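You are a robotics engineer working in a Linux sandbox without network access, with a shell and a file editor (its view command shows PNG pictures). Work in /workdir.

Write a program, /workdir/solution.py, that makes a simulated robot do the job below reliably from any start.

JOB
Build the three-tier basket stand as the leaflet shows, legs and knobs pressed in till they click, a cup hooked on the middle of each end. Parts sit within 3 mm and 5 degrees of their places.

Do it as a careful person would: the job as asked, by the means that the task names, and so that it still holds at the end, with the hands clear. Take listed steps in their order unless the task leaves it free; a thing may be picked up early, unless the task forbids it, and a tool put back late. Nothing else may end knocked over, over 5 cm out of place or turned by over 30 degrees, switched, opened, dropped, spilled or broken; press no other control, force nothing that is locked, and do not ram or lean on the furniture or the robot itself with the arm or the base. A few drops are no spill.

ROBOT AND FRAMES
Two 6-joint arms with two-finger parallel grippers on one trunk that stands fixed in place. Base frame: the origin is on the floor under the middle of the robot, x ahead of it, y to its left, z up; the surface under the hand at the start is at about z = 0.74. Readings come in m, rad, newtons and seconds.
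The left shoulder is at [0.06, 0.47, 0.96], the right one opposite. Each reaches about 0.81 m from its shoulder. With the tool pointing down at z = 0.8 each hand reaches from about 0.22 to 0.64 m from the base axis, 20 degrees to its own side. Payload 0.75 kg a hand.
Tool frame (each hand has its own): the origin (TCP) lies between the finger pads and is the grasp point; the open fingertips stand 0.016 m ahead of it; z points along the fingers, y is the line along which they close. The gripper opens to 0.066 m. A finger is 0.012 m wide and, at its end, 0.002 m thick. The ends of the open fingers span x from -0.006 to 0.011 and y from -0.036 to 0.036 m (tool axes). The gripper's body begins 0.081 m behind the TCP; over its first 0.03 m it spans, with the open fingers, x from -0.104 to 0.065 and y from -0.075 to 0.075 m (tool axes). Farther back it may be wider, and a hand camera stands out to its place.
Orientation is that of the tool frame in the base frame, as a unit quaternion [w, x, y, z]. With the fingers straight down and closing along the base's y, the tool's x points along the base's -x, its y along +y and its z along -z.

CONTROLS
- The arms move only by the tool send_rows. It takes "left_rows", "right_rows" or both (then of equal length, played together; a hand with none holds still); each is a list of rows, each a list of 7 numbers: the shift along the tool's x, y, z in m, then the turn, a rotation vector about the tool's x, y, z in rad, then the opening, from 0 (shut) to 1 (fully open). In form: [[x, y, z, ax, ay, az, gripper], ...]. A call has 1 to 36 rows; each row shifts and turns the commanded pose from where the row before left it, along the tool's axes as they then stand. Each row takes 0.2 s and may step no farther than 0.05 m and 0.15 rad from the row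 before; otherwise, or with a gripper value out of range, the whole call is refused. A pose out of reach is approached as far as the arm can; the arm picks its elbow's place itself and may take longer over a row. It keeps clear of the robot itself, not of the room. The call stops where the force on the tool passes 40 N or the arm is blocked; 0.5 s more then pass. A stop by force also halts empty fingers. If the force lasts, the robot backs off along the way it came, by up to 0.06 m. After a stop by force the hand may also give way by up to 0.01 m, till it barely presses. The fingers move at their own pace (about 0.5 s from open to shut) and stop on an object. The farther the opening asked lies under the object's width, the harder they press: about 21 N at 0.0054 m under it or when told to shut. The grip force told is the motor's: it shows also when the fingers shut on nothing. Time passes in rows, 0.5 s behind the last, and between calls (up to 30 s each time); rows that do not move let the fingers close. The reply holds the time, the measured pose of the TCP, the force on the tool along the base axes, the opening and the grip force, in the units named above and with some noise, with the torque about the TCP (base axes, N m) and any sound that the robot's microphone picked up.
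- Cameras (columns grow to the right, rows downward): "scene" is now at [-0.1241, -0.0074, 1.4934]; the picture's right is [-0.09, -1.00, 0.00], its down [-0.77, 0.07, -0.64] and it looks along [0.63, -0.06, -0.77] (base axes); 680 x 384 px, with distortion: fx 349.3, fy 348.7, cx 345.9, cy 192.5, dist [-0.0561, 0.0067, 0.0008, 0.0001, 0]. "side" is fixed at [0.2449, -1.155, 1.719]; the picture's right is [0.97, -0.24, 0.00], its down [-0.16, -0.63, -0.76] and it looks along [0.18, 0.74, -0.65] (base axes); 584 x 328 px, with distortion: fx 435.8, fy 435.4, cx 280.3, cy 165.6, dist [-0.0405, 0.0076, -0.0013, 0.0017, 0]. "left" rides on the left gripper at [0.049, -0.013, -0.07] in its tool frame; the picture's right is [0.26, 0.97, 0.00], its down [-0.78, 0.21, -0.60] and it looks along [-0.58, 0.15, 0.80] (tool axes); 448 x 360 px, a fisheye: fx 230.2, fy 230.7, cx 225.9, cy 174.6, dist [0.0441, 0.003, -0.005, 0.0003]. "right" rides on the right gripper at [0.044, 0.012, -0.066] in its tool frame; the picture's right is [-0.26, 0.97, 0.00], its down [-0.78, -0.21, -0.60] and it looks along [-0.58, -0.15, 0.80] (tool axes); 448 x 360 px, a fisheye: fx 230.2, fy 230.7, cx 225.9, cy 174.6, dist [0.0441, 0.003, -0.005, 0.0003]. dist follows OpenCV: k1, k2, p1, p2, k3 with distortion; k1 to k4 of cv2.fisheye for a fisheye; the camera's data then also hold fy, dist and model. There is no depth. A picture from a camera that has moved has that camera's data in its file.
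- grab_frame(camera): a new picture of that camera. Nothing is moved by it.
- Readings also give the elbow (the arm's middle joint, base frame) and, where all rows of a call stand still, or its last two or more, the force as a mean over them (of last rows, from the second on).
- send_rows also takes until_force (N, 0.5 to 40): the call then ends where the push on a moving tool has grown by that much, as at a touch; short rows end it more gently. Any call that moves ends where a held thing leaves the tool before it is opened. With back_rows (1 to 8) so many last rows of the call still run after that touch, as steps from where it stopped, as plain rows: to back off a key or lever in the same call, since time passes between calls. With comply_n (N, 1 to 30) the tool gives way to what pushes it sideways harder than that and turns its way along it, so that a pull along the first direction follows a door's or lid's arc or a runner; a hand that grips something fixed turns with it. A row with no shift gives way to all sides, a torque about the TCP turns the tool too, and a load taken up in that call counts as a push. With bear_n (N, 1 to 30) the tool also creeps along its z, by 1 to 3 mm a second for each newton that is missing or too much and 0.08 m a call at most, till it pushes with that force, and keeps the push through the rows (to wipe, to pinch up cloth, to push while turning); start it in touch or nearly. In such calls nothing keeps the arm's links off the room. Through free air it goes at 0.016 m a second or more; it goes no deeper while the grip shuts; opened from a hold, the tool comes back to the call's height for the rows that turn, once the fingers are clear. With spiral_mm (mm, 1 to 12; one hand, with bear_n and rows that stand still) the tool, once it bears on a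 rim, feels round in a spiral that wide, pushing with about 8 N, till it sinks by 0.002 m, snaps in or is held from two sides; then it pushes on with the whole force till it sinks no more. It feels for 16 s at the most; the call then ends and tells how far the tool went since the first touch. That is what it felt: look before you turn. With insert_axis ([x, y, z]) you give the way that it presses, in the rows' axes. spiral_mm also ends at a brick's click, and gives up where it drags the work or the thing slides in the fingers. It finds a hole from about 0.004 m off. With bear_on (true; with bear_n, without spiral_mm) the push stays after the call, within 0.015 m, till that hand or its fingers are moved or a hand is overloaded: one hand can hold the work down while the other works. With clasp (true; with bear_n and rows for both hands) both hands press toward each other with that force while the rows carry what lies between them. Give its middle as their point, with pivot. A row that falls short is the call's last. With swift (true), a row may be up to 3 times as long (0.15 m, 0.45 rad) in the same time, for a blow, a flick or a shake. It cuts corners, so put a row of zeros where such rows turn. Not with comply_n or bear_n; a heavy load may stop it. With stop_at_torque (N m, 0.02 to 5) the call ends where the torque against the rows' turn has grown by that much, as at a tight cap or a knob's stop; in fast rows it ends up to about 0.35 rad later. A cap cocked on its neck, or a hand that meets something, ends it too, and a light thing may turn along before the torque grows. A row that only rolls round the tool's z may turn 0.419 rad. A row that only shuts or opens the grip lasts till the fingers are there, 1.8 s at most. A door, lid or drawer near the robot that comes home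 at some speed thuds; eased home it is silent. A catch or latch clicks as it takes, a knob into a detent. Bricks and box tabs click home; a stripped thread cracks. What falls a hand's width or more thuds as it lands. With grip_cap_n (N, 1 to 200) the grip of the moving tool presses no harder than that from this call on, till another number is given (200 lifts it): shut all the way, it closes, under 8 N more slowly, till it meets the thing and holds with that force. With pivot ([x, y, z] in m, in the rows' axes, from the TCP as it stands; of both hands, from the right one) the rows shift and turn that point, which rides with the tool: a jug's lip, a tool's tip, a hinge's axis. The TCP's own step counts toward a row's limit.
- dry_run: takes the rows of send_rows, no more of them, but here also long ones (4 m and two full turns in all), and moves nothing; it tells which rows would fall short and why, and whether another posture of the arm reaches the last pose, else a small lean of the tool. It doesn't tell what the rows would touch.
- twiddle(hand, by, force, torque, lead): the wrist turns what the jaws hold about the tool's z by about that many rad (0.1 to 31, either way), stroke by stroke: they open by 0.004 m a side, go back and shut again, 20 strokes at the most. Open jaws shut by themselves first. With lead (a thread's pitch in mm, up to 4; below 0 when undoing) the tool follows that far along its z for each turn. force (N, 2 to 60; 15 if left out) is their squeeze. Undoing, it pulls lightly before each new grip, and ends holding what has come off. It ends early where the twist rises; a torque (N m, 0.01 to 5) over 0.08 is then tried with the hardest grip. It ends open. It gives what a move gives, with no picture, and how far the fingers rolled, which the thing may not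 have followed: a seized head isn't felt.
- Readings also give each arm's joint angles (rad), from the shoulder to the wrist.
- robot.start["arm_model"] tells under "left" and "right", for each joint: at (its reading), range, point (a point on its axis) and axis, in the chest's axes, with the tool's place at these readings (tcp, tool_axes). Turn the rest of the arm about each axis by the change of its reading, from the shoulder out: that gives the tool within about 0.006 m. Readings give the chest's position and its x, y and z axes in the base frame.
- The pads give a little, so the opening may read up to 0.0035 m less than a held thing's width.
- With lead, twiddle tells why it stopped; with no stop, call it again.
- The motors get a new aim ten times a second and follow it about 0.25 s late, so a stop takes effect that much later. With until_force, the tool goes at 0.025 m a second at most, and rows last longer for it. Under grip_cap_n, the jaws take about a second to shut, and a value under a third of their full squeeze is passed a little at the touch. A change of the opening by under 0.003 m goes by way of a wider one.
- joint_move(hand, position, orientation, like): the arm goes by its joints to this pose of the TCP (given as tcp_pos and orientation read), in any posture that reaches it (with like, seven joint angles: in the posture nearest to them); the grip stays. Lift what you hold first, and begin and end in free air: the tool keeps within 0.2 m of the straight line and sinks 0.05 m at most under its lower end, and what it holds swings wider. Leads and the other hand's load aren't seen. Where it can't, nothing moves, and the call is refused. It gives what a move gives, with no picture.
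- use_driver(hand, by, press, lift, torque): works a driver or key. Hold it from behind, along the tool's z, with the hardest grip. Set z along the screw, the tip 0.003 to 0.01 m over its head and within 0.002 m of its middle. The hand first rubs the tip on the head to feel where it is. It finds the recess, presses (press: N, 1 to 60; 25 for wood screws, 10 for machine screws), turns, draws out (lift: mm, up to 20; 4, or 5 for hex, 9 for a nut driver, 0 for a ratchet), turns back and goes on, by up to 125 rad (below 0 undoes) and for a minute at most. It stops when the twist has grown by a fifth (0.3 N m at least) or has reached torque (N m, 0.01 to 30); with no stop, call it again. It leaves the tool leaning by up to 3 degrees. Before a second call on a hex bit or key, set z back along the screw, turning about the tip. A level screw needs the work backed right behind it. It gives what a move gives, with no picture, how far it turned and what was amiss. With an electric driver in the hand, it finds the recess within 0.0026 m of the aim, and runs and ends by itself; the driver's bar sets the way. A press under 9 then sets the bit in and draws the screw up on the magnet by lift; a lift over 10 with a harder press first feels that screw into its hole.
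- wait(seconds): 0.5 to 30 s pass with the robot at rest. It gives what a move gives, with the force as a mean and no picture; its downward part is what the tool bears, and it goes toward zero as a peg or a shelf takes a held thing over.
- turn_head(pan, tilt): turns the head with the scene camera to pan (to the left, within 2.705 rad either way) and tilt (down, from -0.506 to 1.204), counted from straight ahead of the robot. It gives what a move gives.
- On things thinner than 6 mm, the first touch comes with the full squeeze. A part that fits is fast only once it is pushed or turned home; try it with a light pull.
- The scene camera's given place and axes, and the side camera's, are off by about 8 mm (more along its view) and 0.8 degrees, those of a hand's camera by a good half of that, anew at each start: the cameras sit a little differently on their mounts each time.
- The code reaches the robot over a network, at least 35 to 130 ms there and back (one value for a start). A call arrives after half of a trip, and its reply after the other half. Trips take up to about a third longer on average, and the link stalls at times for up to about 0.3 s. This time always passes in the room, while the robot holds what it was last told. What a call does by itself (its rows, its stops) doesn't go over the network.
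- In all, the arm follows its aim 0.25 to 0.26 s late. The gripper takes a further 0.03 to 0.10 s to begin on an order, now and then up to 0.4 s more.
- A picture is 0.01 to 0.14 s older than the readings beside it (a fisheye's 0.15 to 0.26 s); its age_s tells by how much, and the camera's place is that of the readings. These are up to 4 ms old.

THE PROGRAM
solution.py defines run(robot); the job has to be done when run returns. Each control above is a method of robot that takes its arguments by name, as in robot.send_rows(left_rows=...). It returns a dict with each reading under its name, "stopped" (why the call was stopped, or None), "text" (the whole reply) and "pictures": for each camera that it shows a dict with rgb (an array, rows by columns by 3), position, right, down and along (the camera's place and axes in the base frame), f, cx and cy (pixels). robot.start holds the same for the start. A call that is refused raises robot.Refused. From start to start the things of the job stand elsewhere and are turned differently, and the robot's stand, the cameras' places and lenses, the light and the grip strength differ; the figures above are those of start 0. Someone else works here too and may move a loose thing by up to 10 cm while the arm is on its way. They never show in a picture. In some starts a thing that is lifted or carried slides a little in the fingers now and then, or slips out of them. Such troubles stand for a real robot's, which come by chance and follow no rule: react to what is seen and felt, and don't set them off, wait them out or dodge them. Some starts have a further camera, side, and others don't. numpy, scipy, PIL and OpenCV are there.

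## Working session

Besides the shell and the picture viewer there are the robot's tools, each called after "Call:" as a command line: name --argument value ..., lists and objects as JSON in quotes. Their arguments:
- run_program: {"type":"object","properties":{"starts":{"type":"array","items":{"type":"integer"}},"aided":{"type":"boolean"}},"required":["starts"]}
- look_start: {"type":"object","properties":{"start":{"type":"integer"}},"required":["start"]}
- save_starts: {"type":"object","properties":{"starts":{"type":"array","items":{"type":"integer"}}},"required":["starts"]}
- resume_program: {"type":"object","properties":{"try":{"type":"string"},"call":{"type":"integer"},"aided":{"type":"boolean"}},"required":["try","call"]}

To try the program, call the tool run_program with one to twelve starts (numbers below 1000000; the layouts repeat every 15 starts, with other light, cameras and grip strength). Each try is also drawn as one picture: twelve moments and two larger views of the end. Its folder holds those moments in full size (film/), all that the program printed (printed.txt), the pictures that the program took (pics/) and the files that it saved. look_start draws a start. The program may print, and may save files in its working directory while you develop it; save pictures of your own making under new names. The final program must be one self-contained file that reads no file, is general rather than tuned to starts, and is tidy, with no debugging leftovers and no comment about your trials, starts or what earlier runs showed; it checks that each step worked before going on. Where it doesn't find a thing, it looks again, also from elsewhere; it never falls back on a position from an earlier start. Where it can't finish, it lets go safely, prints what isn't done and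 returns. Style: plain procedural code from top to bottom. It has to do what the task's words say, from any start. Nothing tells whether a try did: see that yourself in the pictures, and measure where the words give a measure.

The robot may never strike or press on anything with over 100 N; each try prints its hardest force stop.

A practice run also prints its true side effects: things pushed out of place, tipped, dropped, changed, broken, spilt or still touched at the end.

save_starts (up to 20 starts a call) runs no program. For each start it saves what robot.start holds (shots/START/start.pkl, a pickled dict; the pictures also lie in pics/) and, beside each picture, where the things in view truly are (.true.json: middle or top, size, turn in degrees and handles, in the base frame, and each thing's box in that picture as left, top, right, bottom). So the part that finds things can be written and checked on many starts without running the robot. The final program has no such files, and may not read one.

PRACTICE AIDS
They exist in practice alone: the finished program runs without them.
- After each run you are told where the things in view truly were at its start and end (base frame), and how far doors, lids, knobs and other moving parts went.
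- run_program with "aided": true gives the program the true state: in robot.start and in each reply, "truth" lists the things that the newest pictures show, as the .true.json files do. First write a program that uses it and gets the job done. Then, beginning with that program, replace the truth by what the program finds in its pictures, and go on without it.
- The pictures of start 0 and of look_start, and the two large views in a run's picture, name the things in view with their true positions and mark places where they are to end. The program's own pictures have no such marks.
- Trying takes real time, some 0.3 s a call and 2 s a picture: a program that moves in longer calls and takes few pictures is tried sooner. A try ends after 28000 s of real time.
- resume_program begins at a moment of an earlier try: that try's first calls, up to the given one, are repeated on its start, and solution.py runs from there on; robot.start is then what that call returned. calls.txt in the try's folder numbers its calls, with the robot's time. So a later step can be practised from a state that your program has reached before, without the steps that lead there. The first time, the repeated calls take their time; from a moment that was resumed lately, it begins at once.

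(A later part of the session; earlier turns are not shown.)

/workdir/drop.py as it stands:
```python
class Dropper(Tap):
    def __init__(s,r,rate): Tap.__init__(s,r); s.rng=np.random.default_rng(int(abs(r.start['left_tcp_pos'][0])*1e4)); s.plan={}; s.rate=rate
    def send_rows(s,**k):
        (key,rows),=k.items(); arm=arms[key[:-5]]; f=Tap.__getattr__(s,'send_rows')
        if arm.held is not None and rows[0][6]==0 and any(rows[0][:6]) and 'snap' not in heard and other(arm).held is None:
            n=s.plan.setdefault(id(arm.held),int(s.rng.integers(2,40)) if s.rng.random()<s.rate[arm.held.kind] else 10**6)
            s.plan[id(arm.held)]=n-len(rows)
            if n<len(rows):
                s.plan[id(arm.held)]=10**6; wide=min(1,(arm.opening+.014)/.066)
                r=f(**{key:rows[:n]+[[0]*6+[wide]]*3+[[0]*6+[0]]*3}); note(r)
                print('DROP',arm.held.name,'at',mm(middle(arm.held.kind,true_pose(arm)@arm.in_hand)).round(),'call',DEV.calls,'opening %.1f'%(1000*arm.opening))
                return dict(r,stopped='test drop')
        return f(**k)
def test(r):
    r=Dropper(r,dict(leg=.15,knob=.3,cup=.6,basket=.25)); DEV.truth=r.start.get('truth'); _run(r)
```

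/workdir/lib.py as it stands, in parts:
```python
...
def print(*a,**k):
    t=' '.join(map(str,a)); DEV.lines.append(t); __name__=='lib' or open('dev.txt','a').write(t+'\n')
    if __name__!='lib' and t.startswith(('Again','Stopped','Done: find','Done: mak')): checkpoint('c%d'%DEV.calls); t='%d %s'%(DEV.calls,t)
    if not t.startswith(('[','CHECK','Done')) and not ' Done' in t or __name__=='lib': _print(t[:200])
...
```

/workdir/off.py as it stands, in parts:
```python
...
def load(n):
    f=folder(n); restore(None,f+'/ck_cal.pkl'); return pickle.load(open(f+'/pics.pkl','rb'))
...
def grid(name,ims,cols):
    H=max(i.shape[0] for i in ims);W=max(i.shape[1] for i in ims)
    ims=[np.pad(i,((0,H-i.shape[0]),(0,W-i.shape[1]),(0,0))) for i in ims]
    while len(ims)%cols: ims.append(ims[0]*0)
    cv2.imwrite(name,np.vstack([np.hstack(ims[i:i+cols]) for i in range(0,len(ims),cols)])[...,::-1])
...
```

Call:
run_program --starts '[99,100,101,102,103,104,105,106,107,108,109,110]' --aided true

```text
start 99: the program ran to its end; ended at 1211 s after 666 calls; force stops 0; side effects: tr knob2 on the floor; picture: runs/056_start99/film.png
truly, at the start (base frame, m): yellow tier basket middle [0.469, 0.213, 0.766], turned 104.0 degrees; green tier basket middle [0.449, -0.404, 0.766], turned -124.0 degrees; hook-on cup middle [0.639, -0.572, 0.765], turned 105.0 degrees; hook-on cup middle [0.483, 0.038, 0.771], turned 110.0 degrees; push-in leg middle [0.615, -0.015, 0.793], turned -90.0 degrees; push-in leg middle [0.615, 0.032, 0.793], turned -90.0 degrees; push-in leg middle [0.615, 0.079, 0.793], turned -90.0 degrees; push-in leg middle [0.615, 0.126, 0.793], turned -90.0 degrees; push-in leg middle [0.615, -0.305, 0.793], turned -90.0 degrees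; push-in leg middle [0.615, -0.352, 0.793], turned -90.0 degrees; push-in leg middle [0.615, -0.399, 0.793], turned -90.0 degrees; push-in leg middle [0.615, -0.446, 0.793], turned -90.0 degrees; corner knob middle [0.448, -0.156, 0.764], turned 0.0 degrees; corner knob middle [0.369, -0.01, 0.764], turned 167.0 degrees; corner knob middle [0.35, 0.056, 0.755], turned 147.0 degrees; corner knob middle [0.454, -0.064, 0.764], turned -144.0 degrees
truly, at the end (base frame, m): yellow tier basket middle [0.549, -0.164, 0.862], turned 91.0 degrees; green tier basket middle [0.549, -0.164, 0.957], turned -89.0 degrees; hook-on cup middle [0.637, -0.568, 0.762], turned 102.0 degrees; hook-on cup middle [0.483, 0.038, 0.771], turned 110.0 degrees; push-in leg middle [0.608, -0.072, 0.815], turned -118.0 degrees; push-in leg middle [0.487, -0.074, 0.815], turned -150.0 degrees; push-in leg middle [0.487, -0.075, 0.91], turned -103.0 degrees; push-in leg middle [0.608, -0.073, 0.91], turned 40.0 degrees; push-in leg middle [0.611, -0.253, 0.815], turned -18.0 degrees; push-in leg middle [0.49, -0.255, 0.815], turned -136.0 degrees; push-in leg middle [0.489, -0.256, 0.91], turned -69.0 degrees; push-in leg middle [0.61, -0.254, 0.91], turned -128.0 degrees; corner knob middle [0.448, -0.156, 0.764], turned 0.0 degrees; corner knob middle [0.61, -0.254, 0.978], turned -119.0 degrees; corner knob middle [0.36, -0.043, 0.01], turned 62.0 degrees; corner knob middle [0.608, -0.073, 0.978], turned -114.0 degrees
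284 Again, since the left hand can't bring the leg there.
388 Again, since the yellow basket can't be made out.
DROP knob at [ 569. -146. 1057.] call 461 opening 0.0
462 Again, since the right arm was stopped: test drop.
507 Again, since the knob missed its hole.
602 Again, since the right arm was stopped: stopped in row 17 (right hand): the held thing left the tool; the commanded pose is now the measured one.
665 Stopped, since a knob isn't to be found. Not done: the knobs, the first cup, the second cup.
end call 666 t 1211.1 cpu 141 MB 311

start 100: the program ran to its end; ended at 526 s after 303 calls; force stops 0; side effects: none; picture: runs/056_start100/film.png
truly, at the start (base frame, m): yellow tier basket middle [0.356, 0.213, 0.766], turned -97.0 degrees; green tier basket middle [0.401, -0.415, 0.766], turned 7.0 degrees; hook-on cup middle [0.709, -0.418, 0.762], turned 124.0 degrees; hook-on cup middle [0.524, 0.237, 0.771], turned -65.0 degrees; push-in leg middle [0.565, 0.035, 0.793], turned -90.0 degrees; push-in leg middle [0.565, 0.082, 0.793], turned -90.0 degrees; push-in leg middle [0.565, 0.129, 0.793], turned -90.0 degrees; push-in leg middle [0.565, 0.176, 0.793], turned -90.0 degrees; push-in leg middle [0.565, -0.255, 0.793], turned -90.0 degrees; push-in leg middle [0.565, -0.302, 0.793], turned -90.0 degrees; push-in leg middle [0.565, -0.349, 0.793], turned -90.0 degrees; push-in leg middle [0.565, -0.396, 0.793], turned -90.0 degrees; corner knob middle [0.464, -0.25, 0.764], turned 123.0 degrees; corner knob middle [0.375, 0.068, 0.764], turned -136.0 degrees; corner knob middle [0.304, -0.036, 0.755], turned -62.0 degrees; corner knob middle [0.443, 0.081, 0.764], turned -171.0 degrees
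truly, at the end (base frame, m): yellow tier basket middle [0.504, -0.111, 0.862], turned -91.0 degrees; green tier basket middle [0.401, -0.415, 0.766], turned 8.0 degrees; hook-on cup middle [0.709, -0.418, 0.762], turned 124.0 degrees; hook-on cup middle [0.524, 0.237, 0.771], turned -65.0 degrees; push-in leg middle [0.566, -0.022, 0.815], turned -120.0 degrees; push-in leg middle [0.445, -0.019, 0.815], turned -81.0 degrees; push-in leg middle [0.565, 0.129, 0.793], turned -90.0 degrees; push-in leg middle [0.566, -0.022, 0.91], turned -30.0 degrees; push-in leg middle [0.563, -0.203, 0.815], turned -10.0 degrees; push-in leg middle [0.442, -0.2, 0.815], turned -121.0 degrees; push-in leg middle [0.551, -0.228, 0.758], turned -89.0 degrees; push-in leg middle [0.562, -0.203, 0.91], turned -119.0 degrees; corner knob middle [0.464, -0.25, 0.764], turned 123.0 degrees; corner knob middle [0.375, 0.068, 0.764], turned -136.0 degrees; corner knob middle [0.304, -0.036, 0.755], turned -62.0 degrees; corner knob middle [0.443, 0.081, 0.764], turned -171.0 degrees
DROP leg at [ 514. -228.  966.] call 288 opening 0.0
289 Again, since the right arm was stopped: test drop.
302 Stopped, since no hand can bring the leg to its place. Not done: the upper legs, the green basket, the knobs, the first cup, the second cup.
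end call 303 t 525.6 cpu 85 MB 300

start 101: the program ran to its end; ended at 652 s after 334 calls; force stops 0; side effects: none; picture: runs/056_start101/film.png
truly, at the start (base frame, m): yellow tier basket middle [0.41, 0.145, 0.766], turned -90.0 degrees; green tier basket middle [0.403, -0.34, 0.766], turned 97.0 degrees; hook-on cup middle [0.541, -0.474, 0.771], turned 38.0 degrees; hook-on cup middle [0.524, 0.29, 0.768], turned -17.0 degrees; push-in leg middle [0.565, 0.035, 0.793], turned -90.0 degrees; push-in leg middle [0.565, 0.082, 0.793], turned -90.0 degrees; push-in leg middle [0.565, 0.129, 0.793], turned -90.0 degrees; push-in leg middle [0.565, 0.176, 0.793], turned -90.0 degrees; push-in leg middle [0.565, -0.255, 0.793], turned -90.0 degrees; push-in leg middle [0.565, -0.302, 0.793], turned -90.0 degrees; push-in leg middle [0.565, -0.349, 0.793], turned -90.0 degrees; push-in leg middle [0.565, -0.396, 0.793], turned -90.0 degrees; corner knob middle [0.287, 0.069, 0.755], turned 90.0 degrees; corner knob middle [0.526, -0.326, 0.764], turned -80.0 degrees; corner knob middle [0.301, 0.102, 0.755], turned 169.0 degrees; corner knob middle [0.317, -0.156, 0.764], turned -178.0 degrees
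truly, at the end (base frame, m): yellow tier basket middle [0.41, 0.145, 0.766], turned -90.0 degrees; green tier basket middle [0.403, -0.34, 0.766], turned 97.0 degrees; hook-on cup middle [0.541, -0.474, 0.771], turned 38.0 degrees; hook-on cup middle [0.524, 0.288, 0.768], turned -13.0 degrees; push-in leg middle [0.457, 0.472, 0.806], turned -24.0 degrees; push-in leg middle [0.371, 0.434, 0.749], turned -42.0 degrees; push-in leg middle [0.565, 0.129, 0.793], turned -90.0 degrees; push-in leg middle [0.565, 0.176, 0.793], turned -90.0 degrees; push-in leg middle [0.524, 0.478, 0.753], turned 101.0 degrees; push-in leg middle [0.636, 0.494, 0.806], turned 87.0 degrees; push-in leg middle [0.651, 0.374, 0.806], turned 87.0 degrees; push-in leg middle [0.565, -0.396, 0.793], turned -90.0 degrees; corner knob middle [0.287, 0.069, 0.755], turned 90.0 degrees; corner knob middle [0.526, -0.326, 0.764], turned -80.0 degrees; corner knob middle [0.301, 0.102, 0.755], turned 169.0 degrees; corner knob middle [0.317, -0.156, 0.764], turned -178.0 degrees
DROP leg at [ 533. -196.  871.] call 85 opening 0.0
86 Again, since the right arm was stopped: test drop.
202 Again, since the leg has slipped out.
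268 Again, since the leg didn't click.
323 Again, since the leg missed its hole.
333 Stopped, since 'NoneType' object is not subscriptable. Not done: the lower legs, the yellow basket, the upper legs, the green basket, the knobs, the first cup, the second cup.
end call 334 t 652.2 cpu 144 MB 302

start 102: the program ran to its end; ended at 1541 s after 865 calls; force stops 0; side effects: none; picture: runs/056_start102/film.png
truly, at the start (base frame, m): yellow tier basket middle [0.408, 0.111, 0.766], turned -170.0 degrees; green tier basket middle [0.434, -0.406, 0.766], turned 82.0 degrees; hook-on cup middle [0.583, -0.502, 0.769], turned -85.0 degrees; hook-on cup middle [0.594, 0.251, 0.771], turned -140.0 degrees; push-in leg middle [0.565, 0.035, 0.793], turned -90.0 degrees; push-in leg middle [0.565, 0.082, 0.793], turned -90.0 degrees; push-in leg middle [0.565, 0.129, 0.793], turned -90.0 degrees; push-in leg middle [0.565, 0.176, 0.793], turned -90.0 degrees; push-in leg middle [0.565, -0.255, 0.793], turned -90.0 degrees; push-in leg middle [0.565, -0.302, 0.793], turned -90.0 degrees; push-in leg middle [0.565, -0.349, 0.793], turned -90.0 degrees; push-in leg middle [0.565, -0.396, 0.793], turned -90.0 degrees; corner knob middle [0.397, -0.185, 0.764], turned -163.0 degrees; corner knob middle [0.39, -0.266, 0.764], turned 129.0 degrees; corner knob middle [0.444, -0.246, 0.764], turned -91.0 degrees; corner knob middle [0.392, -0.099, 0.764], turned 98.0 degrees
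truly, at the end (base frame, m): yellow tier basket middle [0.499, -0.111, 0.862], turned -91.0 degrees; green tier basket middle [0.499, -0.111, 0.957], turned 89.0 degrees; hook-on cup middle [0.499, -0.226, 0.955], turned -91.0 degrees; hook-on cup middle [0.501, 0.004, 0.955], turned 89.0 degrees; push-in leg middle [0.561, -0.022, 0.815], turned -122.0 degrees; push-in leg middle [0.44, -0.021, 0.815], turned -70.0 degrees; push-in leg middle [0.44, -0.02, 0.91], turned -110.0 degrees; push-in leg middle [0.561, -0.022, 0.91], turned -59.0 degrees; push-in leg middle [0.438, -0.202, 0.815], turned -110.0 degrees; push-in leg middle [0.559, -0.203, 0.815], turned -111.0 degrees; push-in leg middle [0.438, -0.201, 0.91], turned -40.0 degrees; push-in leg middle [0.559, -0.203, 0.91], turned -120.0 degrees; corner knob middle [0.561, -0.021, 0.978], turned -113.0 degrees; corner knob middle [0.438, -0.201, 0.978], turned 32.0 degrees; corner knob middle [0.559, -0.202, 0.978], turned -175.0 degrees; corner knob middle [0.44, -0.02, 0.978], turned 96.0 degrees
DROP knob at [ 445. -248.  794.] call 413 opening 0.0
414 Again, since the right arm was stopped: test drop.
DROP knob at [ 446. -110. 1050.] call 471 opening 0.0
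472 Again, since the right arm was stopped: test drop.
DROP knob at [ 448. -190. 1035.] call 576 opening 0.0
577 Again, since the right arm was stopped: test drop.
612 Again, since the right hand can't bring the knob there.
DROP cup at [594. 253. 798.] call 680 opening 0.0
681 Again, since the left arm was stopped: test drop.
DROP cup at [ 500. -238.  977.] call 755 opening 0.0
756 Again, since the right arm was stopped: test drop.
end call 865 t 1541.2 cpu 193 MB 303

start 103: the program ran to its end; ended at 1155 s after 664 calls; force stops 0; side effects: none; picture: runs/056_start103/film.png
truly, at the start (base frame, m): yellow tier basket middle [0.35, 0.224, 0.766], turned 77.0 degrees; green tier basket middle [0.367, -0.376, 0.766], turned 88.0 degrees; hook-on cup middle [0.58, -0.388, 0.768], turned 71.0 degrees; hook-on cup middle [0.334, 0.051, 0.771], turned 79.0 degrees; push-in leg middle [0.515, 0.085, 0.793], turned -90.0 degrees; push-in leg middle [0.515, 0.132, 0.793], turned -90.0 degrees; push-in leg middle [0.515, 0.179, 0.793], turned -90.0 degrees; push-in leg middle [0.515, 0.226, 0.793], turned -90.0 degrees; push-in leg middle [0.515, -0.205, 0.793], turned -90.0 degrees; push-in leg middle [0.515, -0.252, 0.793], turned -90.0 degrees; push-in leg middle [0.515, -0.299, 0.793], turned -90.0 degrees; push-in leg middle [0.515, -0.346, 0.793], turned -90.0 degrees; corner knob middle [0.351, -0.04, 0.764], turned 127.0 degrees; corner knob middle [0.246, -0.226, 0.755], turned 84.0 degrees; corner knob middle [0.25, -0.267, 0.755], turned 85.0 degrees; corner knob middle [0.27, -0.182, 0.764], turned -80.0 degrees
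truly, at the end (base frame, m): yellow tier basket middle [0.464, -0.085, 0.862], turned -100.0 degrees; green tier basket middle [0.463, -0.084, 0.957], turned -100.0 degrees; hook-on cup middle [0.444, -0.198, 0.955], turned -100.0 degrees; hook-on cup middle [0.485, 0.029, 0.955], turned 80.0 degrees; push-in leg middle [0.538, -0.006, 0.815], turned -60.0 degrees; push-in leg middle [0.419, 0.014, 0.815], turned -70.0 degrees; push-in leg middle [0.538, -0.005, 0.91], turned 151.0 degrees; push-in leg middle [0.419, 0.015, 0.91], turned -150.0 degrees; push-in leg middle [0.508, -0.184, 0.815], turned -9.0 degrees; push-in leg middle [0.389, -0.164, 0.815], turned -139.0 degrees; push-in leg middle [0.389, -0.164, 0.91], turned -118.0 degrees; push-in leg middle [0.508, -0.184, 0.91], turned -160.0 degrees; corner knob middle [0.538, -0.005, 0.978], turned 109.0 degrees; corner knob middle [0.389, -0.164, 0.978], turned -95.0 degrees; corner knob middle [0.508, -0.184, 0.978], turned -65.0 degrees; corner knob middle [0.419, 0.015, 0.978], turned -147.0 degrees
DROP green basket at [ 382. -341.  982.] call 354 opening 0.0
355 Again, since the right arm was stopped: test drop.
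DROP knob at [352. -39. 765.] call 404 opening 17.9
405 Again, since the left arm was stopped: test drop.
528 Again, since the left arm was stopped: stopped in row 14 (left hand): the held thing left the tool; the commanded pose is now the measured one.
587 Again, since the cup isn't where it was.
DROP cup at [ 450. -175.  973.] call 623 opening 49.0
624 Again, since the right arm was stopped: test drop.
end call 664 t 1155.3 cpu 116 MB 300

start 104: the program ran to its end; ended at 1499 s after 851 calls; force stops 0; side effects: none; picture: runs/056_start104/film.png
truly, at the start (base frame, m): yellow tier basket middle [0.423, 0.171, 0.766], turned -104.0 degrees; green tier basket middle [0.429, -0.396, 0.766], turned 105.0 degrees; hook-on cup middle [0.66, -0.56, 0.762], turned 134.0 degrees; hook-on cup middle [0.596, 0.289, 0.768], turned 150.0 degrees; push-in leg middle [0.565, 0.035, 0.793], turned -90.0 degrees; push-in leg middle [0.565, 0.082, 0.793], turned -90.0 degrees; push-in leg middle [0.565, 0.129, 0.793], turned -90.0 degrees; push-in leg middle [0.565, 0.176, 0.793], turned -90.0 degrees; push-in leg middle [0.565, -0.255, 0.793], turned -90.0 degrees; push-in leg middle [0.565, -0.302, 0.793], turned -90.0 degrees; push-in leg middle [0.565, -0.349, 0.793], turned -90.0 degrees; push-in leg middle [0.565, -0.396, 0.793], turned -90.0 degrees; corner knob middle [0.599, -0.129, 0.764], turned 146.0 degrees; corner knob middle [0.312, -0.233, 0.764], turned -170.0 degrees; corner knob middle [0.358, 0.023, 0.764], turned 45.0 degrees; corner knob middle [0.293, -0.337, 0.755], turned -116.0 degrees
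truly, at the end (base frame, m): yellow tier basket middle [0.505, -0.104, 0.862], turned -89.0 degrees; green tier basket middle [0.505, -0.103, 0.957], turned -89.0 degrees; hook-on cup middle [0.509, -0.218, 0.955], turned -89.0 degrees; hook-on cup middle [0.502, 0.011, 0.955], turned 91.0 degrees; push-in leg middle [0.563, -0.012, 0.815], turned -119.0 degrees; push-in leg middle [0.442, -0.015, 0.815], turned -79.0 degrees; push-in leg middle [0.563, -0.012, 0.91], turned -148.0 degrees; push-in leg middle [0.442, -0.015, 0.91], turned -88.0 degrees; push-in leg middle [0.568, -0.193, 0.815], turned -8.0 degrees; push-in leg middle [0.447, -0.196, 0.815], turned -129.0 degrees; push-in leg middle [0.568, -0.193, 0.91], turned 21.0 degrees; push-in leg middle [0.447, -0.196, 0.91], turned -39.0 degrees; corner knob middle [0.568, -0.192, 0.978], turned 167.0 degrees; corner knob middle [0.442, -0.014, 0.978], turned 91.0 degrees; corner knob middle [0.563, -0.012, 0.978], turned 166.0 degrees; corner knob middle [0.447, -0.195, 0.978], turned 96.0 degrees
DROP knob at [ 602. -127.  796.] call 82 opening 0.0
83 Again, since the right arm was stopped: test drop.
DROP leg at [ 439. -200.  930.] call 343 opening 14.6
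344 Again, since the right arm was stopped: test drop.
DROP knob at [ 515.    6. 1024.] call 440 opening 0.0
441 Again, since the left arm was stopped: test drop.
DROP knob at [ 448.  -26. 1011.] call 567 opening 0.0
568 Again, since the right arm was stopped: test drop.
DROP cup at [ 508. -226.  984.] call 752 opening 0.0
753 Again, since the right arm was stopped: test drop.
782 Again, since the fingers missed the cup.
end call 851 t 1499.0 cpu 185 MB 303

start 105: the program ran to its end; ended at 1488 s after 835 calls; force stops 0; side effects: none; picture: runs/056_start105/film.png
truly, at the start (base frame, m): yellow tier basket middle [0.403, 0.241, 0.766], turned -47.0 degrees; green tier basket middle [0.41, -0.365, 0.766], turned -90.0 degrees; hook-on cup middle [0.509, -0.568, 0.762], turned -168.0 degrees; hook-on cup middle [0.662, 0.276, 0.762], turned -15.0 degrees; push-in leg middle [0.565, 0.035, 0.793], turned -90.0 degrees; push-in leg middle [0.565, 0.082, 0.793], turned -90.0 degrees; push-in leg middle [0.565, 0.129, 0.793], turned -90.0 degrees; push-in leg middle [0.565, 0.176, 0.793], turned -90.0 degrees; push-in leg middle [0.565, -0.255, 0.793], turned -90.0 degrees; push-in leg middle [0.565, -0.302, 0.793], turned -90.0 degrees; push-in leg middle [0.565, -0.349, 0.793], turned -90.0 degrees; push-in leg middle [0.565, -0.396, 0.793], turned -90.0 degrees; corner knob middle [0.597, -0.101, 0.764], turned -158.0 degrees; corner knob middle [0.311, -0.243, 0.764], turned -24.0 degrees; corner knob middle [0.448, 0.022, 0.764], turned -152.0 degrees; corner knob middle [0.401, -0.062, 0.764], turned 9.0 degrees
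truly, at the end (base frame, m): yellow tier basket middle [0.5, -0.106, 0.862], turned -91.0 degrees; green tier basket middle [0.5, -0.105, 0.957], turned -91.0 degrees; hook-on cup middle [0.499, -0.22, 0.955], turned -91.0 degrees; hook-on cup middle [0.5, 0.01, 0.955], turned 89.0 degrees; push-in leg middle [0.561, -0.016, 0.815], turned -120.0 degrees; push-in leg middle [0.44, -0.015, 0.815], turned -81.0 degrees; push-in leg middle [0.44, -0.015, 0.91], turned -102.0 degrees; push-in leg middle [0.561, -0.016, 0.91], turned -51.0 degrees; push-in leg middle [0.438, -0.196, 0.815], turned -101.0 degrees; push-in leg middle [0.559, -0.197, 0.815], turned -135.0 degrees; push-in leg middle [0.438, -0.196, 0.91], turned -1.0 degrees; push-in leg middle [0.559, -0.197, 0.91], turned -120.0 degrees; corner knob middle [0.561, -0.015, 0.978], turned -116.0 degrees; corner knob middle [0.438, -0.195, 0.978], turned 176.0 degrees; corner knob middle [0.44, -0.014, 0.978], turned -166.0 degrees; corner knob middle [0.559, -0.196, 0.978], turned 28.0 degrees
DROP knob at [493.   1. 828.] call 84 opening 0.0
85 Again, since the right arm was stopped: test drop.
266 Again, since the yellow basket missed a leg.
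DROP leg at [ 474. -185.  956.] call 393 opening 0.0
394 Again, since the right arm was stopped: test drop.
DROP green basket at [ 467. -314. 1015.] call 458 opening 0.0
459 Again, since the right arm was stopped: test drop.
DROP cup at [ 497. -222.  974.] call 724 opening 0.0
725 Again, since the right arm was stopped: test drop.
end call 835 t 1488.0 cpu 187 MB 301

start 106: the program ran to its end; ended at 800 s after 409 calls; force stops 0; side effects: none; picture: runs/056_start106/film.png
truly, at the start (base frame, m): yellow tier basket middle [0.41, 0.145, 0.766], turned -90.0 degrees; green tier basket middle [0.392, -0.332, 0.766], turned 12.0 degrees; hook-on cup middle [0.557, -0.58, 0.762], turned -173.0 degrees; hook-on cup middle [0.548, 0.298, 0.767], turned -43.0 degrees; push-in leg middle [0.565, 0.035, 0.793], turned -90.0 degrees; push-in leg middle [0.565, 0.082, 0.793], turned -90.0 degrees; push-in leg middle [0.565, 0.129, 0.793], turned -90.0 degrees; push-in leg middle [0.565, 0.176, 0.793], turned -90.0 degrees; push-in leg middle [0.565, -0.255, 0.793], turned -90.0 degrees; push-in leg middle [0.565, -0.302, 0.793], turned -90.0 degrees; push-in leg middle [0.565, -0.349, 0.793], turned -90.0 degrees; push-in leg middle [0.565, -0.396, 0.793], turned -90.0 degrees; corner knob middle [0.35, -0.105, 0.764], turned 98.0 degrees; corner knob middle [0.303, 0.129, 0.755], turned 156.0 degrees; corner knob middle [0.294, -0.065, 0.755], turned 50.0 degrees; corner knob middle [0.378, -0.142, 0.764], turned 17.0 degrees
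truly, at the end (base frame, m): yellow tier basket middle [0.513, -0.12, 0.862], turned -83.0 degrees; green tier basket middle [0.392, -0.332, 0.766], turned 12.0 degrees; hook-on cup middle [0.557, -0.58, 0.762], turned -173.0 degrees; hook-on cup middle [0.548, 0.298, 0.767], turned -44.0 degrees; push-in leg middle [0.441, -0.038, 0.815], turned -88.0 degrees; push-in leg middle [0.561, -0.023, 0.815], turned -116.0 degrees; push-in leg middle [0.565, 0.129, 0.793], turned -90.0 degrees; push-in leg middle [0.565, 0.176, 0.793], turned -90.0 degrees; push-in leg middle [0.464, -0.218, 0.815], turned -104.0 degrees; push-in leg middle [0.584, -0.202, 0.815], turned -112.0 degrees; push-in leg middle [0.59, -0.203, 0.887], turned -61.0 degrees; push-in leg middle [0.565, -0.396, 0.793], turned -90.0 degrees; corner knob middle [0.35, -0.105, 0.764], turned 98.0 degrees; corner knob middle [0.303, 0.129, 0.755], turned 156.0 degrees; corner knob middle [0.294, -0.065, 0.755], turned 50.0 degrees; corner knob middle [0.378, -0.142, 0.764], turned 17.0 degrees
DROP leg at [ 566. -351.  814.] call 233 opening 14.4
234 Again, since the right arm was stopped: test drop.
254 Again, since the leg missed its hole.
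278 Again, since the leg missed its hole.
299 Again, since the leg missed its holder.
322 Again, since the leg missed its hole.
345 Again, since the leg didn't click.
408 Stopped, since a leg isn't to be found. Not done: the upper legs, the green basket, the knobs, the first cup, the second cup.
end call 409 t 800.1 cpu 157 MB 303

start 107: the program ran to its end; ended at 1486 s after 862 calls; force stops 0; side effects: none; picture: runs/056_start107/film.png
truly, at the start (base frame, m): yellow tier basket middle [0.373, 0.116, 0.766], turned 88.0 degrees; green tier basket middle [0.391, -0.454, 0.766], turned -175.0 degrees; hook-on cup middle [0.366, -0.257, 0.771], turned -36.0 degrees; hook-on cup middle [0.522, 0.359, 0.762], turned 54.0 degrees; push-in leg middle [0.565, 0.035, 0.793], turned -90.0 degrees; push-in leg middle [0.565, 0.082, 0.793], turned -90.0 degrees; push-in leg middle [0.565, 0.129, 0.793], turned -90.0 degrees; push-in leg middle [0.565, 0.176, 0.793], turned -90.0 degrees; push-in leg middle [0.565, -0.255, 0.793], turned -90.0 degrees; push-in leg middle [0.565, -0.302, 0.793], turned -90.0 degrees; push-in leg middle [0.565, -0.349, 0.793], turned -90.0 degrees; push-in leg middle [0.565, -0.396, 0.793], turned -90.0 degrees; corner knob middle [0.304, -0.229, 0.755], turned 17.0 degrees; corner knob middle [0.604, -0.243, 0.764], turned 10.0 degrees; corner knob middle [0.389, -0.163, 0.764], turned -36.0 degrees; corner knob middle [0.481, 0.044, 0.764], turned -155.0 degrees
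truly, at the end (base frame, m): yellow tier basket middle [0.485, -0.121, 0.862], turned 100.0 degrees; green tier basket middle [0.447, -0.271, 0.85], turned -73.0 degrees; hook-on cup middle [0.366, -0.257, 0.771], turned -36.0 degrees; hook-on cup middle [0.522, 0.359, 0.762], turned 54.0 degrees; push-in leg middle [0.528, -0.021, 0.815], turned -110.0 degrees; push-in leg middle [0.409, -0.043, 0.815], turned 45.0 degrees; push-in leg middle [0.409, -0.043, 0.91], turned -118.0 degrees; push-in leg middle [0.528, -0.021, 0.91], turned -70.0 degrees; push-in leg middle [0.442, -0.221, 0.815], turned -91.0 degrees; push-in leg middle [0.561, -0.199, 0.815], turned -140.0 degrees; push-in leg middle [0.442, -0.221, 0.91], turned -56.0 degrees; push-in leg middle [0.561, -0.199, 0.91], turned -22.0 degrees; corner knob middle [0.304, -0.229, 0.755], turned 17.0 degrees; corner knob middle [0.39, -0.163, 0.764], turned -36.0 degrees; corner knob middle [0.482, 0.044, 0.764], turned -155.0 degrees
DROP leg at [574.  86. 820.] call 168 opening 14.3
169 Again, since the left arm was stopped: test drop.
191 Again, since the leg missed its hole.
215 Again, since the leg missed its hole.
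234 Again, since the leg missed its holder.
258 Again, since the leg missed its hole.
282 Again, since the leg missed its hole.
309 Again, since the leg didn't click.
415 Again, since the yellow basket isn't where it was.
DROP leg at [ 575. -347.  823.] call 464 opening 14.3
465 Again, since the right arm was stopped: test drop.
489 Again, since the leg didn't click.
DROP green basket at [ 501. -267. 1013.] call 645 opening 0.0
646 Again, since the right arm was stopped: test drop.
663 Again, since the green basket can't be made out.
682 Again, since the green basket can't be made out.
702 Again, since the green basket can't be made out.
722 Again, since the green basket can't be made out.
742 Again, since the green basket can't be made out.
762 Again, since the green basket can't be made out.
782 Again, since the green basket can't be made out.
802 Again, since the green basket can't be made out.
822 Again, since the green basket can't be made out.
842 Again, since the green basket can't be made out.
862 Again, since the green basket can't be made out.
862 Stopped, since it went wrong too often. Not done: the green basket, the knobs, the first cup, the second cup.
end call 862 t 1485.9 cpu 195 MB 303

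start 108: the program ran to its end; ended at 763 s after 417 calls; force stops 0; side effects: none; picture: runs/056_start108/film.png
truly, at the start (base frame, m): yellow tier basket middle [0.418, 0.218, 0.766], turned 81.0 degrees; green tier basket middle [0.41, -0.353, 0.766], turned 139.0 degrees; hook-on cup middle [0.615, -0.459, 0.762], turned -48.0 degrees; hook-on cup middle [0.675, 0.354, 0.762], turned -82.0 degrees; push-in leg middle [0.565, 0.085, 0.793], turned -90.0 degrees; push-in leg middle [0.565, 0.132, 0.793], turned -90.0 degrees; push-in leg middle [0.565, 0.179, 0.793], turned -90.0 degrees; push-in leg middle [0.565, 0.226, 0.793], turned -90.0 degrees; push-in leg middle [0.565, -0.205, 0.793], turned -90.0 degrees; push-in leg middle [0.565, -0.252, 0.793], turned -90.0 degrees; push-in leg middle [0.565, -0.299, 0.793], turned -90.0 degrees; push-in leg middle [0.565, -0.346, 0.793], turned -90.0 degrees; corner knob middle [0.299, 0.166, 0.755], turned 67.0 degrees; corner knob middle [0.331, 0.066, 0.764], turned -176.0 degrees; corner knob middle [0.3, 0.117, 0.755], turned -5.0 degrees; corner knob middle [0.608, -0.057, 0.764], turned -64.0 degrees
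truly, at the end (base frame, m): yellow tier basket middle [0.5, -0.058, 0.862], turned 89.0 degrees; green tier basket middle [0.41, -0.353, 0.766], turned 139.0 degrees; hook-on cup middle [0.615, -0.459, 0.762], turned -48.0 degrees; hook-on cup middle [0.675, 0.354, 0.762], turned -82.0 degrees; push-in leg middle [0.562, 0.031, 0.815], turned -130.0 degrees; push-in leg middle [0.441, 0.033, 0.815], turned -61.0 degrees; push-in leg middle [0.563, 0.031, 0.91], turned -161.0 degrees; push-in leg middle [0.565, 0.226, 0.793], turned -90.0 degrees; push-in leg middle [0.559, -0.15, 0.815], turned -18.0 degrees; push-in leg middle [0.438, -0.148, 0.815], turned -121.0 degrees; push-in leg middle [0.565, -0.299, 0.793], turned -90.0 degrees; push-in leg middle [0.589, -0.07, 0.758], turned -164.0 degrees; corner knob middle [0.299, 0.166, 0.755], turned 67.0 degrees; corner knob middle [0.331, 0.066, 0.764], turned -176.0 degrees; corner knob middle [0.3, 0.117, 0.755], turned -5.0 degrees; corner knob middle [0.348, -0.194, 0.764], turned -143.0 degrees
264 Again, since the yellow basket missed a leg.
DROP leg at [ 562. -153.  923.] call 352 opening 0.0
353 Again, since the right arm was stopped: test drop.
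416 Stopped, since a leg isn't to be found. Not done: the upper legs, the green basket, the knobs, the first cup, the second cup.
end call 417 t 762.9 cpu 163 MB 300

start 109: the program ran to its end; ended at 552 s after 295 calls; force stops 0; side effects: none; picture: runs/056_start109/film.png
truly, at the start (base frame, m): yellow tier basket middle [0.36, 0.095, 0.766], turned -90.0 degrees; green tier basket middle [0.308, -0.488, 0.766], turned -90.0 degrees; hook-on cup middle [0.542, -0.592, 0.762], turned 23.0 degrees; hook-on cup middle [0.517, 0.209, 0.771], turned -67.0 degrees; push-in leg middle [0.515, -0.015, 0.793], turned -90.0 degrees; push-in leg middle [0.515, 0.032, 0.793], turned -90.0 degrees; push-in leg middle [0.515, 0.079, 0.793], turned -90.0 degrees; push-in leg middle [0.515, 0.126, 0.793], turned -90.0 degrees; push-in leg middle [0.515, -0.305, 0.793], turned -90.0 degrees; push-in leg middle [0.515, -0.352, 0.793], turned -90.0 degrees; push-in leg middle [0.515, -0.399, 0.793], turned -90.0 degrees; push-in leg middle [0.515, -0.446, 0.793], turned -90.0 degrees; corner knob middle [0.46, 0.067, 0.764], turned -117.0 degrees; corner knob middle [0.263, -0.114, 0.764], turned 16.0 degrees; corner knob middle [0.467, -0.384, 0.764], turned 4.0 degrees; corner knob middle [0.336, -0.125, 0.764], turned -16.0 degrees
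truly, at the end (base frame, m): yellow tier basket middle [0.448, -0.162, 0.862], turned -91.0 degrees; green tier basket middle [0.308, -0.488, 0.766], turned -90.0 degrees; hook-on cup middle [0.542, -0.592, 0.762], turned 23.0 degrees; hook-on cup middle [0.517, 0.209, 0.771], turned -67.0 degrees; push-in leg middle [0.511, -0.073, 0.815], turned -97.0 degrees; push-in leg middle [0.39, -0.07, 0.815], turned -71.0 degrees; push-in leg middle [0.515, 0.079, 0.793], turned -90.0 degrees; push-in leg middle [0.515, 0.126, 0.793], turned -90.0 degrees; push-in leg middle [0.386, -0.251, 0.815], turned -141.0 degrees; push-in leg middle [0.507, -0.254, 0.815], turned -161.0 degrees; push-in leg middle [0.515, -0.399, 0.793], turned -90.0 degrees; push-in leg middle [0.722, -0.316, 0.749], turned -160.0 degrees; corner knob middle [0.46, 0.067, 0.764], turned -117.0 degrees; corner knob middle [0.263, -0.114, 0.764], turned 16.0 degrees; corner knob middle [0.467, -0.384, 0.764], turned 4.0 degrees; corner knob middle [0.336, -0.125, 0.764], turned -16.0 degrees
DROP leg at [ 501. -316.  961.] call 230 opening 0.0
231 Again, since the right arm was stopped: test drop.
294 Stopped, since a leg isn't to be found. Not done: the upper legs, the green basket, the knobs, the first cup, the second cup.
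end call 295 t 552.1 cpu 141 MB 300

start 110: the program ran to its end; ended at 1114 s after 658 calls; force stops 0; side effects: none; picture: runs/056_start110/film.png
truly, at the start (base frame, m): yellow tier basket middle [0.396, 0.298, 0.766], turned 118.0 degrees; green tier basket middle [0.41, -0.265, 0.766], turned -90.0 degrees; hook-on cup middle [0.52, -0.4, 0.77], turned -167.0 degrees; hook-on cup middle [0.638, 0.364, 0.767], turned -77.0 degrees; push-in leg middle [0.565, 0.135, 0.793], turned -90.0 degrees; push-in leg middle [0.565, 0.182, 0.793], turned -90.0 degrees; push-in leg middle [0.565, 0.229, 0.793], turned -90.0 degrees; push-in leg middle [0.565, 0.276, 0.793], turned -90.0 degrees; push-in leg middle [0.565, -0.155, 0.793], turned -90.0 degrees; push-in leg middle [0.565, -0.202, 0.793], turned -90.0 degrees; push-in leg middle [0.565, -0.249, 0.793], turned -90.0 degrees; push-in leg middle [0.565, -0.296, 0.793], turned -90.0 degrees; corner knob middle [0.298, -0.229, 0.755], turned 8.0 degrees; corner knob middle [0.29, 0.13, 0.755], turned 24.0 degrees; corner knob middle [0.522, 0.131, 0.764], turned -115.0 degrees; corner knob middle [0.51, -0.142, 0.764], turned 161.0 degrees
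truly, at the end (base frame, m): yellow tier basket middle [0.488, -0.015, 0.862], turned 96.0 degrees; green tier basket middle [0.488, -0.014, 0.957], turned 96.0 degrees; hook-on cup middle [0.5, -0.129, 0.955], turned -84.0 degrees; hook-on cup middle [0.475, 0.1, 0.955], turned 96.0 degrees; push-in leg middle [0.538, 0.081, 0.815], turned -165.0 degrees; push-in leg middle [0.418, 0.068, 0.815], turned -63.0 degrees; push-in leg middle [0.418, 0.068, 0.91], turned -114.0 degrees; push-in leg middle [0.538, 0.082, 0.91], turned -75.0 degrees; push-in leg middle [0.437, -0.112, 0.815], turned 166.0 degrees; push-in leg middle [0.558, -0.099, 0.815], turned -114.0 degrees; push-in leg middle [0.558, -0.098, 0.91], turned -10.0 degrees; push-in leg middle [0.437, -0.111, 0.91], turned -53.0 degrees; corner knob middle [0.437, -0.111, 0.978], turned -155.0 degrees; corner knob middle [0.418, 0.069, 0.978], turned 71.0 degrees; corner knob middle [0.538, 0.082, 0.978], turned -39.0 degrees; corner knob middle [0.558, -0.098, 0.978], turned 88.0 degrees
DROP leg at [561.  90. 830.] call 119 opening 14.8
120 Again, since the left arm was stopped: test drop.
DROP leg at [ 544. -153.  869.] call 151 opening 0.0
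152 Again, since the right arm was stopped: test drop.
end call 658 t 1113.8 cpu 135 MB 302
```

```bash
cd /workdir; grep -h -B6 "left the tool" runs/05[0-6]_start*/dev.txt | grep -c HEARD; for f in runs/0[3-5]*_start*/dev.txt; do awk -v f=$f '/plan |relay /{k=$3" "$4} /HEARD.*left the tool/{print f,k}' $f; done | cut -c6-70; awk -F'[][]' '($2>=85&&$2<=335)||/Again/' runs/056_start101/dev.txt | grep -v -e lineup -e advance | cut -c1-170
```

```text
6
034_start30/dev.txt yellow basket
053_start76/dev.txt green basket
053_start77/dev.txt yellow basket
053_start77/dev.txt green basket
056_start103/dev.txt cup at
056_start99/dev.txt knob at
Again, since the right arm was stopped: test drop.
[95] found leg 0.67[474. -16. 766.]/90 0.66[558. -30. 764.]/86 0.66[558. -30. 764.]/86 0.48x[652. 147. 760.]/94
[103] found leg 0.74[474. -19. 767.]/91 0.70[474. -19. 767.]/91 0.09[522. -28. 757.]/0 0.00[523. -27. 750.]/0
[103] plan leg at [ 564.4 -301.4  754.8] right cost 0.32 tilt 0.4
[106] relocate leg 0.78 [ 0.1  0.   0.2  0.  -0.   0. ]
[115] grip 14.4 [-0.9 -0.1  0.2]
[117] load leg 0.73 [-0.9  0.1  0.  -1.   0.3  0.7] true [-0.3  0.  -5.1] tilt 0/0
[121] load leg 0.65 [-0.5  0.8 -1.  -0.5 -0.1  0.4] true [ 0.9 -0.5 -5.4] tilt 1/0
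[128] enter [0.9 0.6 3.4] F[-0.5  0.2  2.7] set()
[129] send_rows HEARD snap STOPPED None
[129] press [ 0.2 -0.4 -1. ] F[1.4 0.2 7.2] {'snap'}
[132] done leg
[132] plan leg at [567.3  37.3 753.9] right cost 1.53 tilt 0.8
[134] relocate leg 0.60 [ 0.2 -0.7 -0.1  0.   0.   0. ]
[144] grip 14.1 [0.9 0.4 0.3]
[146] load leg 0.49 [-0.5 -0.1 -2.   0.7  0.5 -0.5] true [-2.1 -0.3 -4.6] tilt 3/0
[150] load leg 0.52 [-0.2 -0.3  1.   0.7  0.9 -0.5] true [-4.4 -0.3 -2.6] tilt 3/0
[158] enter [0.4 0.4 1.5] F[1.3 1.1 1. ] set()
[159] send_rows HEARD snap STOPPED None
[159] press [-0.7 -0.3 -1.4] F[ 0.7 -1.7  5.1] {'snap'}
[162] done leg
[162] plan leg at [ 564.1 -348.5  755. ] right cost 0.37 tilt 0.3
[164] relocate leg 0.78 [ 0.8 -0.1  0.1 -0.  -0.   0. ]
[172] grip 14.4 [-0.2 -0.6  0.5]
[174] load leg 0.70 [-0.1  0.3 -0.8 -1.6  0.1  0.8] true [-0.2 -0.2 -5.6] tilt 0/0
[178] load leg 0.74 [ 0.   1.  -0.4 -1.2  0.   0.5] true [ 0.2 -1.5 -4.3] tilt 0/0
[185] enter [-0.1  0.3  2.6] F[0.3 1.  1.7] set()
[186] send_rows HEARD snap STOPPED None
[186] press [-0.2 -0.3 -1.2] F[1.8 0.  5.9] {'snap'}
[189] done leg
[189] plan leg at [474.  -19.4 767.1] NONE
[189] relay leg by left cost 5.55 tilt 2.1 to [454.  330.  752.4] lean 1.6
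[193] relocate leg 0.63 [-4.6 -1.3  0.  -0.5 -3.8 42.2]
[200] grip 12.9 [-0.4  0.5  1.1]
Again, since the leg has slipped out.
[211] found leg 0.59[573. 431. 757.]/89 0.59[573. 430. 757.]/90 0.34[699. 512. 790.]/119 0.20[667. 486. 742.]/0
[219] found leg 0.53[485. 421. 762.]/91 0.05[524. 425. 742.]/0
[219] plan leg at [564.9  83.6 754.7] left cost 1.31 tilt 0.3
[222] relocate leg 0.73 [ 2.1 -0.6 -0.1 -0.  -0.  -0. ]
[229] grip 14.4 [-1.3 -0.7  0.2]
[231] load leg 0.70 [ 0.1  0.3 -0.1  2.2  0.8 -0.7] true [-2.2 -0.9 -4.2] tilt 0/0
[249] load leg 0.71 [ 0.2  0.5 -0.2  1.6  1.4 -0.5] true [-0.4 -0.4 -4.8] tilt 0/0
[256] enter [-0.8  0.9  2.8] F[-2.   0.5  0.9] set()
[257] press [-1.9 -0.2 -3.5] F[ 0.3 -0.4  0.6] set()
[258] press [-6.3 -0.5 -8.8] F[-1.3 -0.9  3.6] set()
[259] press [-10.3  -1.  -19.1] F[0.7 0.4 2.2] set()
[263] regrip 0.0
[264] press [-3.4  0.6 -5.3] F[-0.2  0.6  1.4] set()
[265] press [ -6.8   0.5 -12.8] F[-0.8  0.1  1.3] set()
[266] press [-12.    0.8 -19.1] F[-1.7  0.6  0.3] set()
Again, since the leg didn't click.
[277] found leg 0.75[582. 459. 793.]/122 0.69[582. 459. 794.]/122 0.55[492. 438. 758.]/97 0.39[456. 464. 744.]/0
[283] found leg 0.78[582. 459. 795.]/123 0.77[582. 459. 795.]/123 0.00[589. 495. 742.]/0
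[283] plan leg at [582.  459.  794.6] left cost 2.99 tilt 1.4
[286] relocate leg 0.79 [ 0.1  1.   0.7 -0.9  0.3 -8.2]
[296] grip 14.4 [-1.   0.6  0.6]
[298] load leg 0.68 [  1.2  -0.7  -1.8   9.3   0.4 -12.2] true [-0.9 -0.3 -6.1] tilt 124/123
[306] load leg 0.50 [ 0.9  0.7 -1.8  0.3  0.3 -2.9] true [-1.  -1.4 -3.9] tilt 1/0
[313] stir [-0.7  3.7 -0.8] F[-4. -1.  6.]
[316] stir [-0.7  3.5 -0.1] F[-3.  0.  6.]
[319] stir [ 0.7  5.  -0.8] F[-3. -1.  6.]
[321] enter [ 2.6  6.2 14.1] F[-1.6  0.   5.5] set()
Again, since the leg missed its hole.
[325] load leg 0.73 [ 1.5 -0.  -2.6  1.5  0.7 -7.3] true [-0.4  0.2 -5.6] tilt 92/92
```

```bash
cd /workdir; cat > t8.py <<'E'
import glob,re,collections
import numpy as np
n=collections.Counter(); big=collections.defaultdict(list); runs=0
for f in sorted(glob.glob('runs/0[3-5]*_start*/dev.txt')):
    t=open(f).read()
    if 'found leg' not in t[:400]: continue
    runs+=1
    if 'DROP' in t: t=t[:t.index('DROP')]
    for c,k,s,v in re.findall(r'\[(\d+)\] load (\w+) (\S+) \[(.*?)\]',t):
        v=np.array(v.split(),float); n[k]+=1
        if np.linalg.norm(v[:3])>4.5 or np.abs(v[3:]).max()>40 or float(s)<.3: big[k].append((f[5:-8].replace('_start','/'),c,s,v.round().astype(int).tolist()))
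print(runs,n)
for k in big:
    print(k,len(big[k]))
    for b in big[k][-14:]: print('  ',*b)
E
python3 t8.py; grep -h Again runs/051_start*/printed.txt | cut -c1-90 | sort | uniq -c | sort -rn
```

```text
89 Counter({'leg': 1195, 'knob': 529, 'cup': 305})
leg 10
   032/18 106 0.62 [2, 0, -1, 2, 77, -3]
   032/18 138 0.61 [2, 0, -3, 0, 87, 1]
   032/18 142 0.64 [3, 0, -3, 0, 81, 0]
   034/33 373 0.72 [3, 0, 0, 2, 77, -2]
   040/41 112 0.47 [-7, -1, 5, 1, -147, 0]
   050/56 295 0.54 [-4, 0, 2, 2, -95, 0]
   055/90 395 0.67 [7, -1, -5, 1, 188, -2]
   056/108 344 0.50 [-4, -1, 1, -1, -79, 0]
   056/108 348 0.53 [-4, 0, 1, -2, -82, 1]
   056/99 396 0.63 [4, 1, 2, 0, 1, 0]
cup 23
   034/38 535 0.78 [-4, 0, -2, 0, -85, -2]
   050/53 578 0.83 [-3, 1, -2, -1, -81, 4]
   050/53 580 0.78 [-4, 0, -2, 0, -92, 2]
   050/54 583 0.77 [-10, 1, 6, 0, -287, 6]
   050/54 585 0.77 [-10, 0, 6, -1, -288, 9]
   050/55 507 0.76 [-3, 0, 2, -4, -66, -9]
   050/55 509 0.76 [-2, -1, 2, 1, -78, -2]
   052/64 505 0.82 [-2, 1, -1, 1, -61, -3]
   052/65 550 0.78 [-3, 0, 2, 0, -71, -10]
   052/65 552 0.83 [-5, 1, 3, 4, -94, 10]
   053/78 562 0.79 [-4, 0, 2, 3, -81, 3]
   053/80 527 0.82 [-2, 0, 2, 2, -79, 4]
   053/85 642 0.77 [-4, 0, 2, -6, -75, -11]
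   053/85 644 0.76 [-3, -1, 2, 0, -62, -3]
knob 3
   050/54 518 0.24 [-3, -1, 0, 0, 0, 0]
   053/78 444 0.29 [-1, 0, 2, 0, 0, 0]
   053/81 421 0.28 [0, 0, 0, 0, 0, 0]
     11 Again, since the green basket missed a leg.
      9 Again, since the fingers missed the knob.
      7 Again, since the knob isn't where it was.
      1 Again, since the right arm was stopped: stopped in row 11 (right hand): the held thing lef
      1 Again, since the leg missed its hole.
      1 Again, since the left arm was stopped: stopped in row 16 (left hand): the held thing left 
      1 Again, since the knob missed its hole.
```

```bash
cd /workdir; cat > t8.py <<'E'
from off import *
P={p['call']:p for p in pickle.load(open('runs/056_start101/pics.pkl','rb'))}
ims=[P[c]['rgb'] for c in (97,193,205)]
P={p['call']:p for p in pickle.load(open('runs/056_start107/pics.pkl','rb'))}
c=sorted(k for k in P if k>646); print(c[:12])
ims+=[P[k]['rgb'] for k in c[:3]]
grid('tmp/a.png',ims,3)
E
python3 t8.py; ls runs/056_start107/film; awk -F'[][]' '($2>=189&&$2<=203)' runs/056_start101/dev.txt | cut -c1-100
```

```text
[649, 651, 653, 665, 668, 670, 672, 685, 688, 690, 692, 705]
00_0s.png
01_93s.png
02_284s.png
03_688s.png
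04_1064s.png
05_1215s.png
06_1303s.png
07_1336s.png
08_1390s.png
09_1423s.png
10_1456s.png
11_1486s.png
[189] done leg
[189] plan leg at [474.  -19.4 767.1] NONE
[189] relay leg by left cost 5.55 tilt 2.1 to [454.  330.  752.4] lean 1.6
[193] relocate leg 0.63 [-4.6 -1.3  0.  -0.5 -3.8 42.2]
[194] lineup [-0.2  1.   0.6] F[-4.  1.  1.]
[195] lineup [ 0.5 -0.3 -0.3] F[-6.  0.  2.]
[196] advance [-0.5 -0.8  1.2] F[-6.  1.  1.]
[197] advance [-0.4 -0.8 -0.8] F[-6. -0.  1.]
[198] advance [ 0.8 -0.4  0.2] F[-7.  1.  2.]
[199] advance [-0.3 -0.  -0.6] F[-6. -0.  2.]
[200] grip 12.9 [-0.4  0.5  1.1]
```

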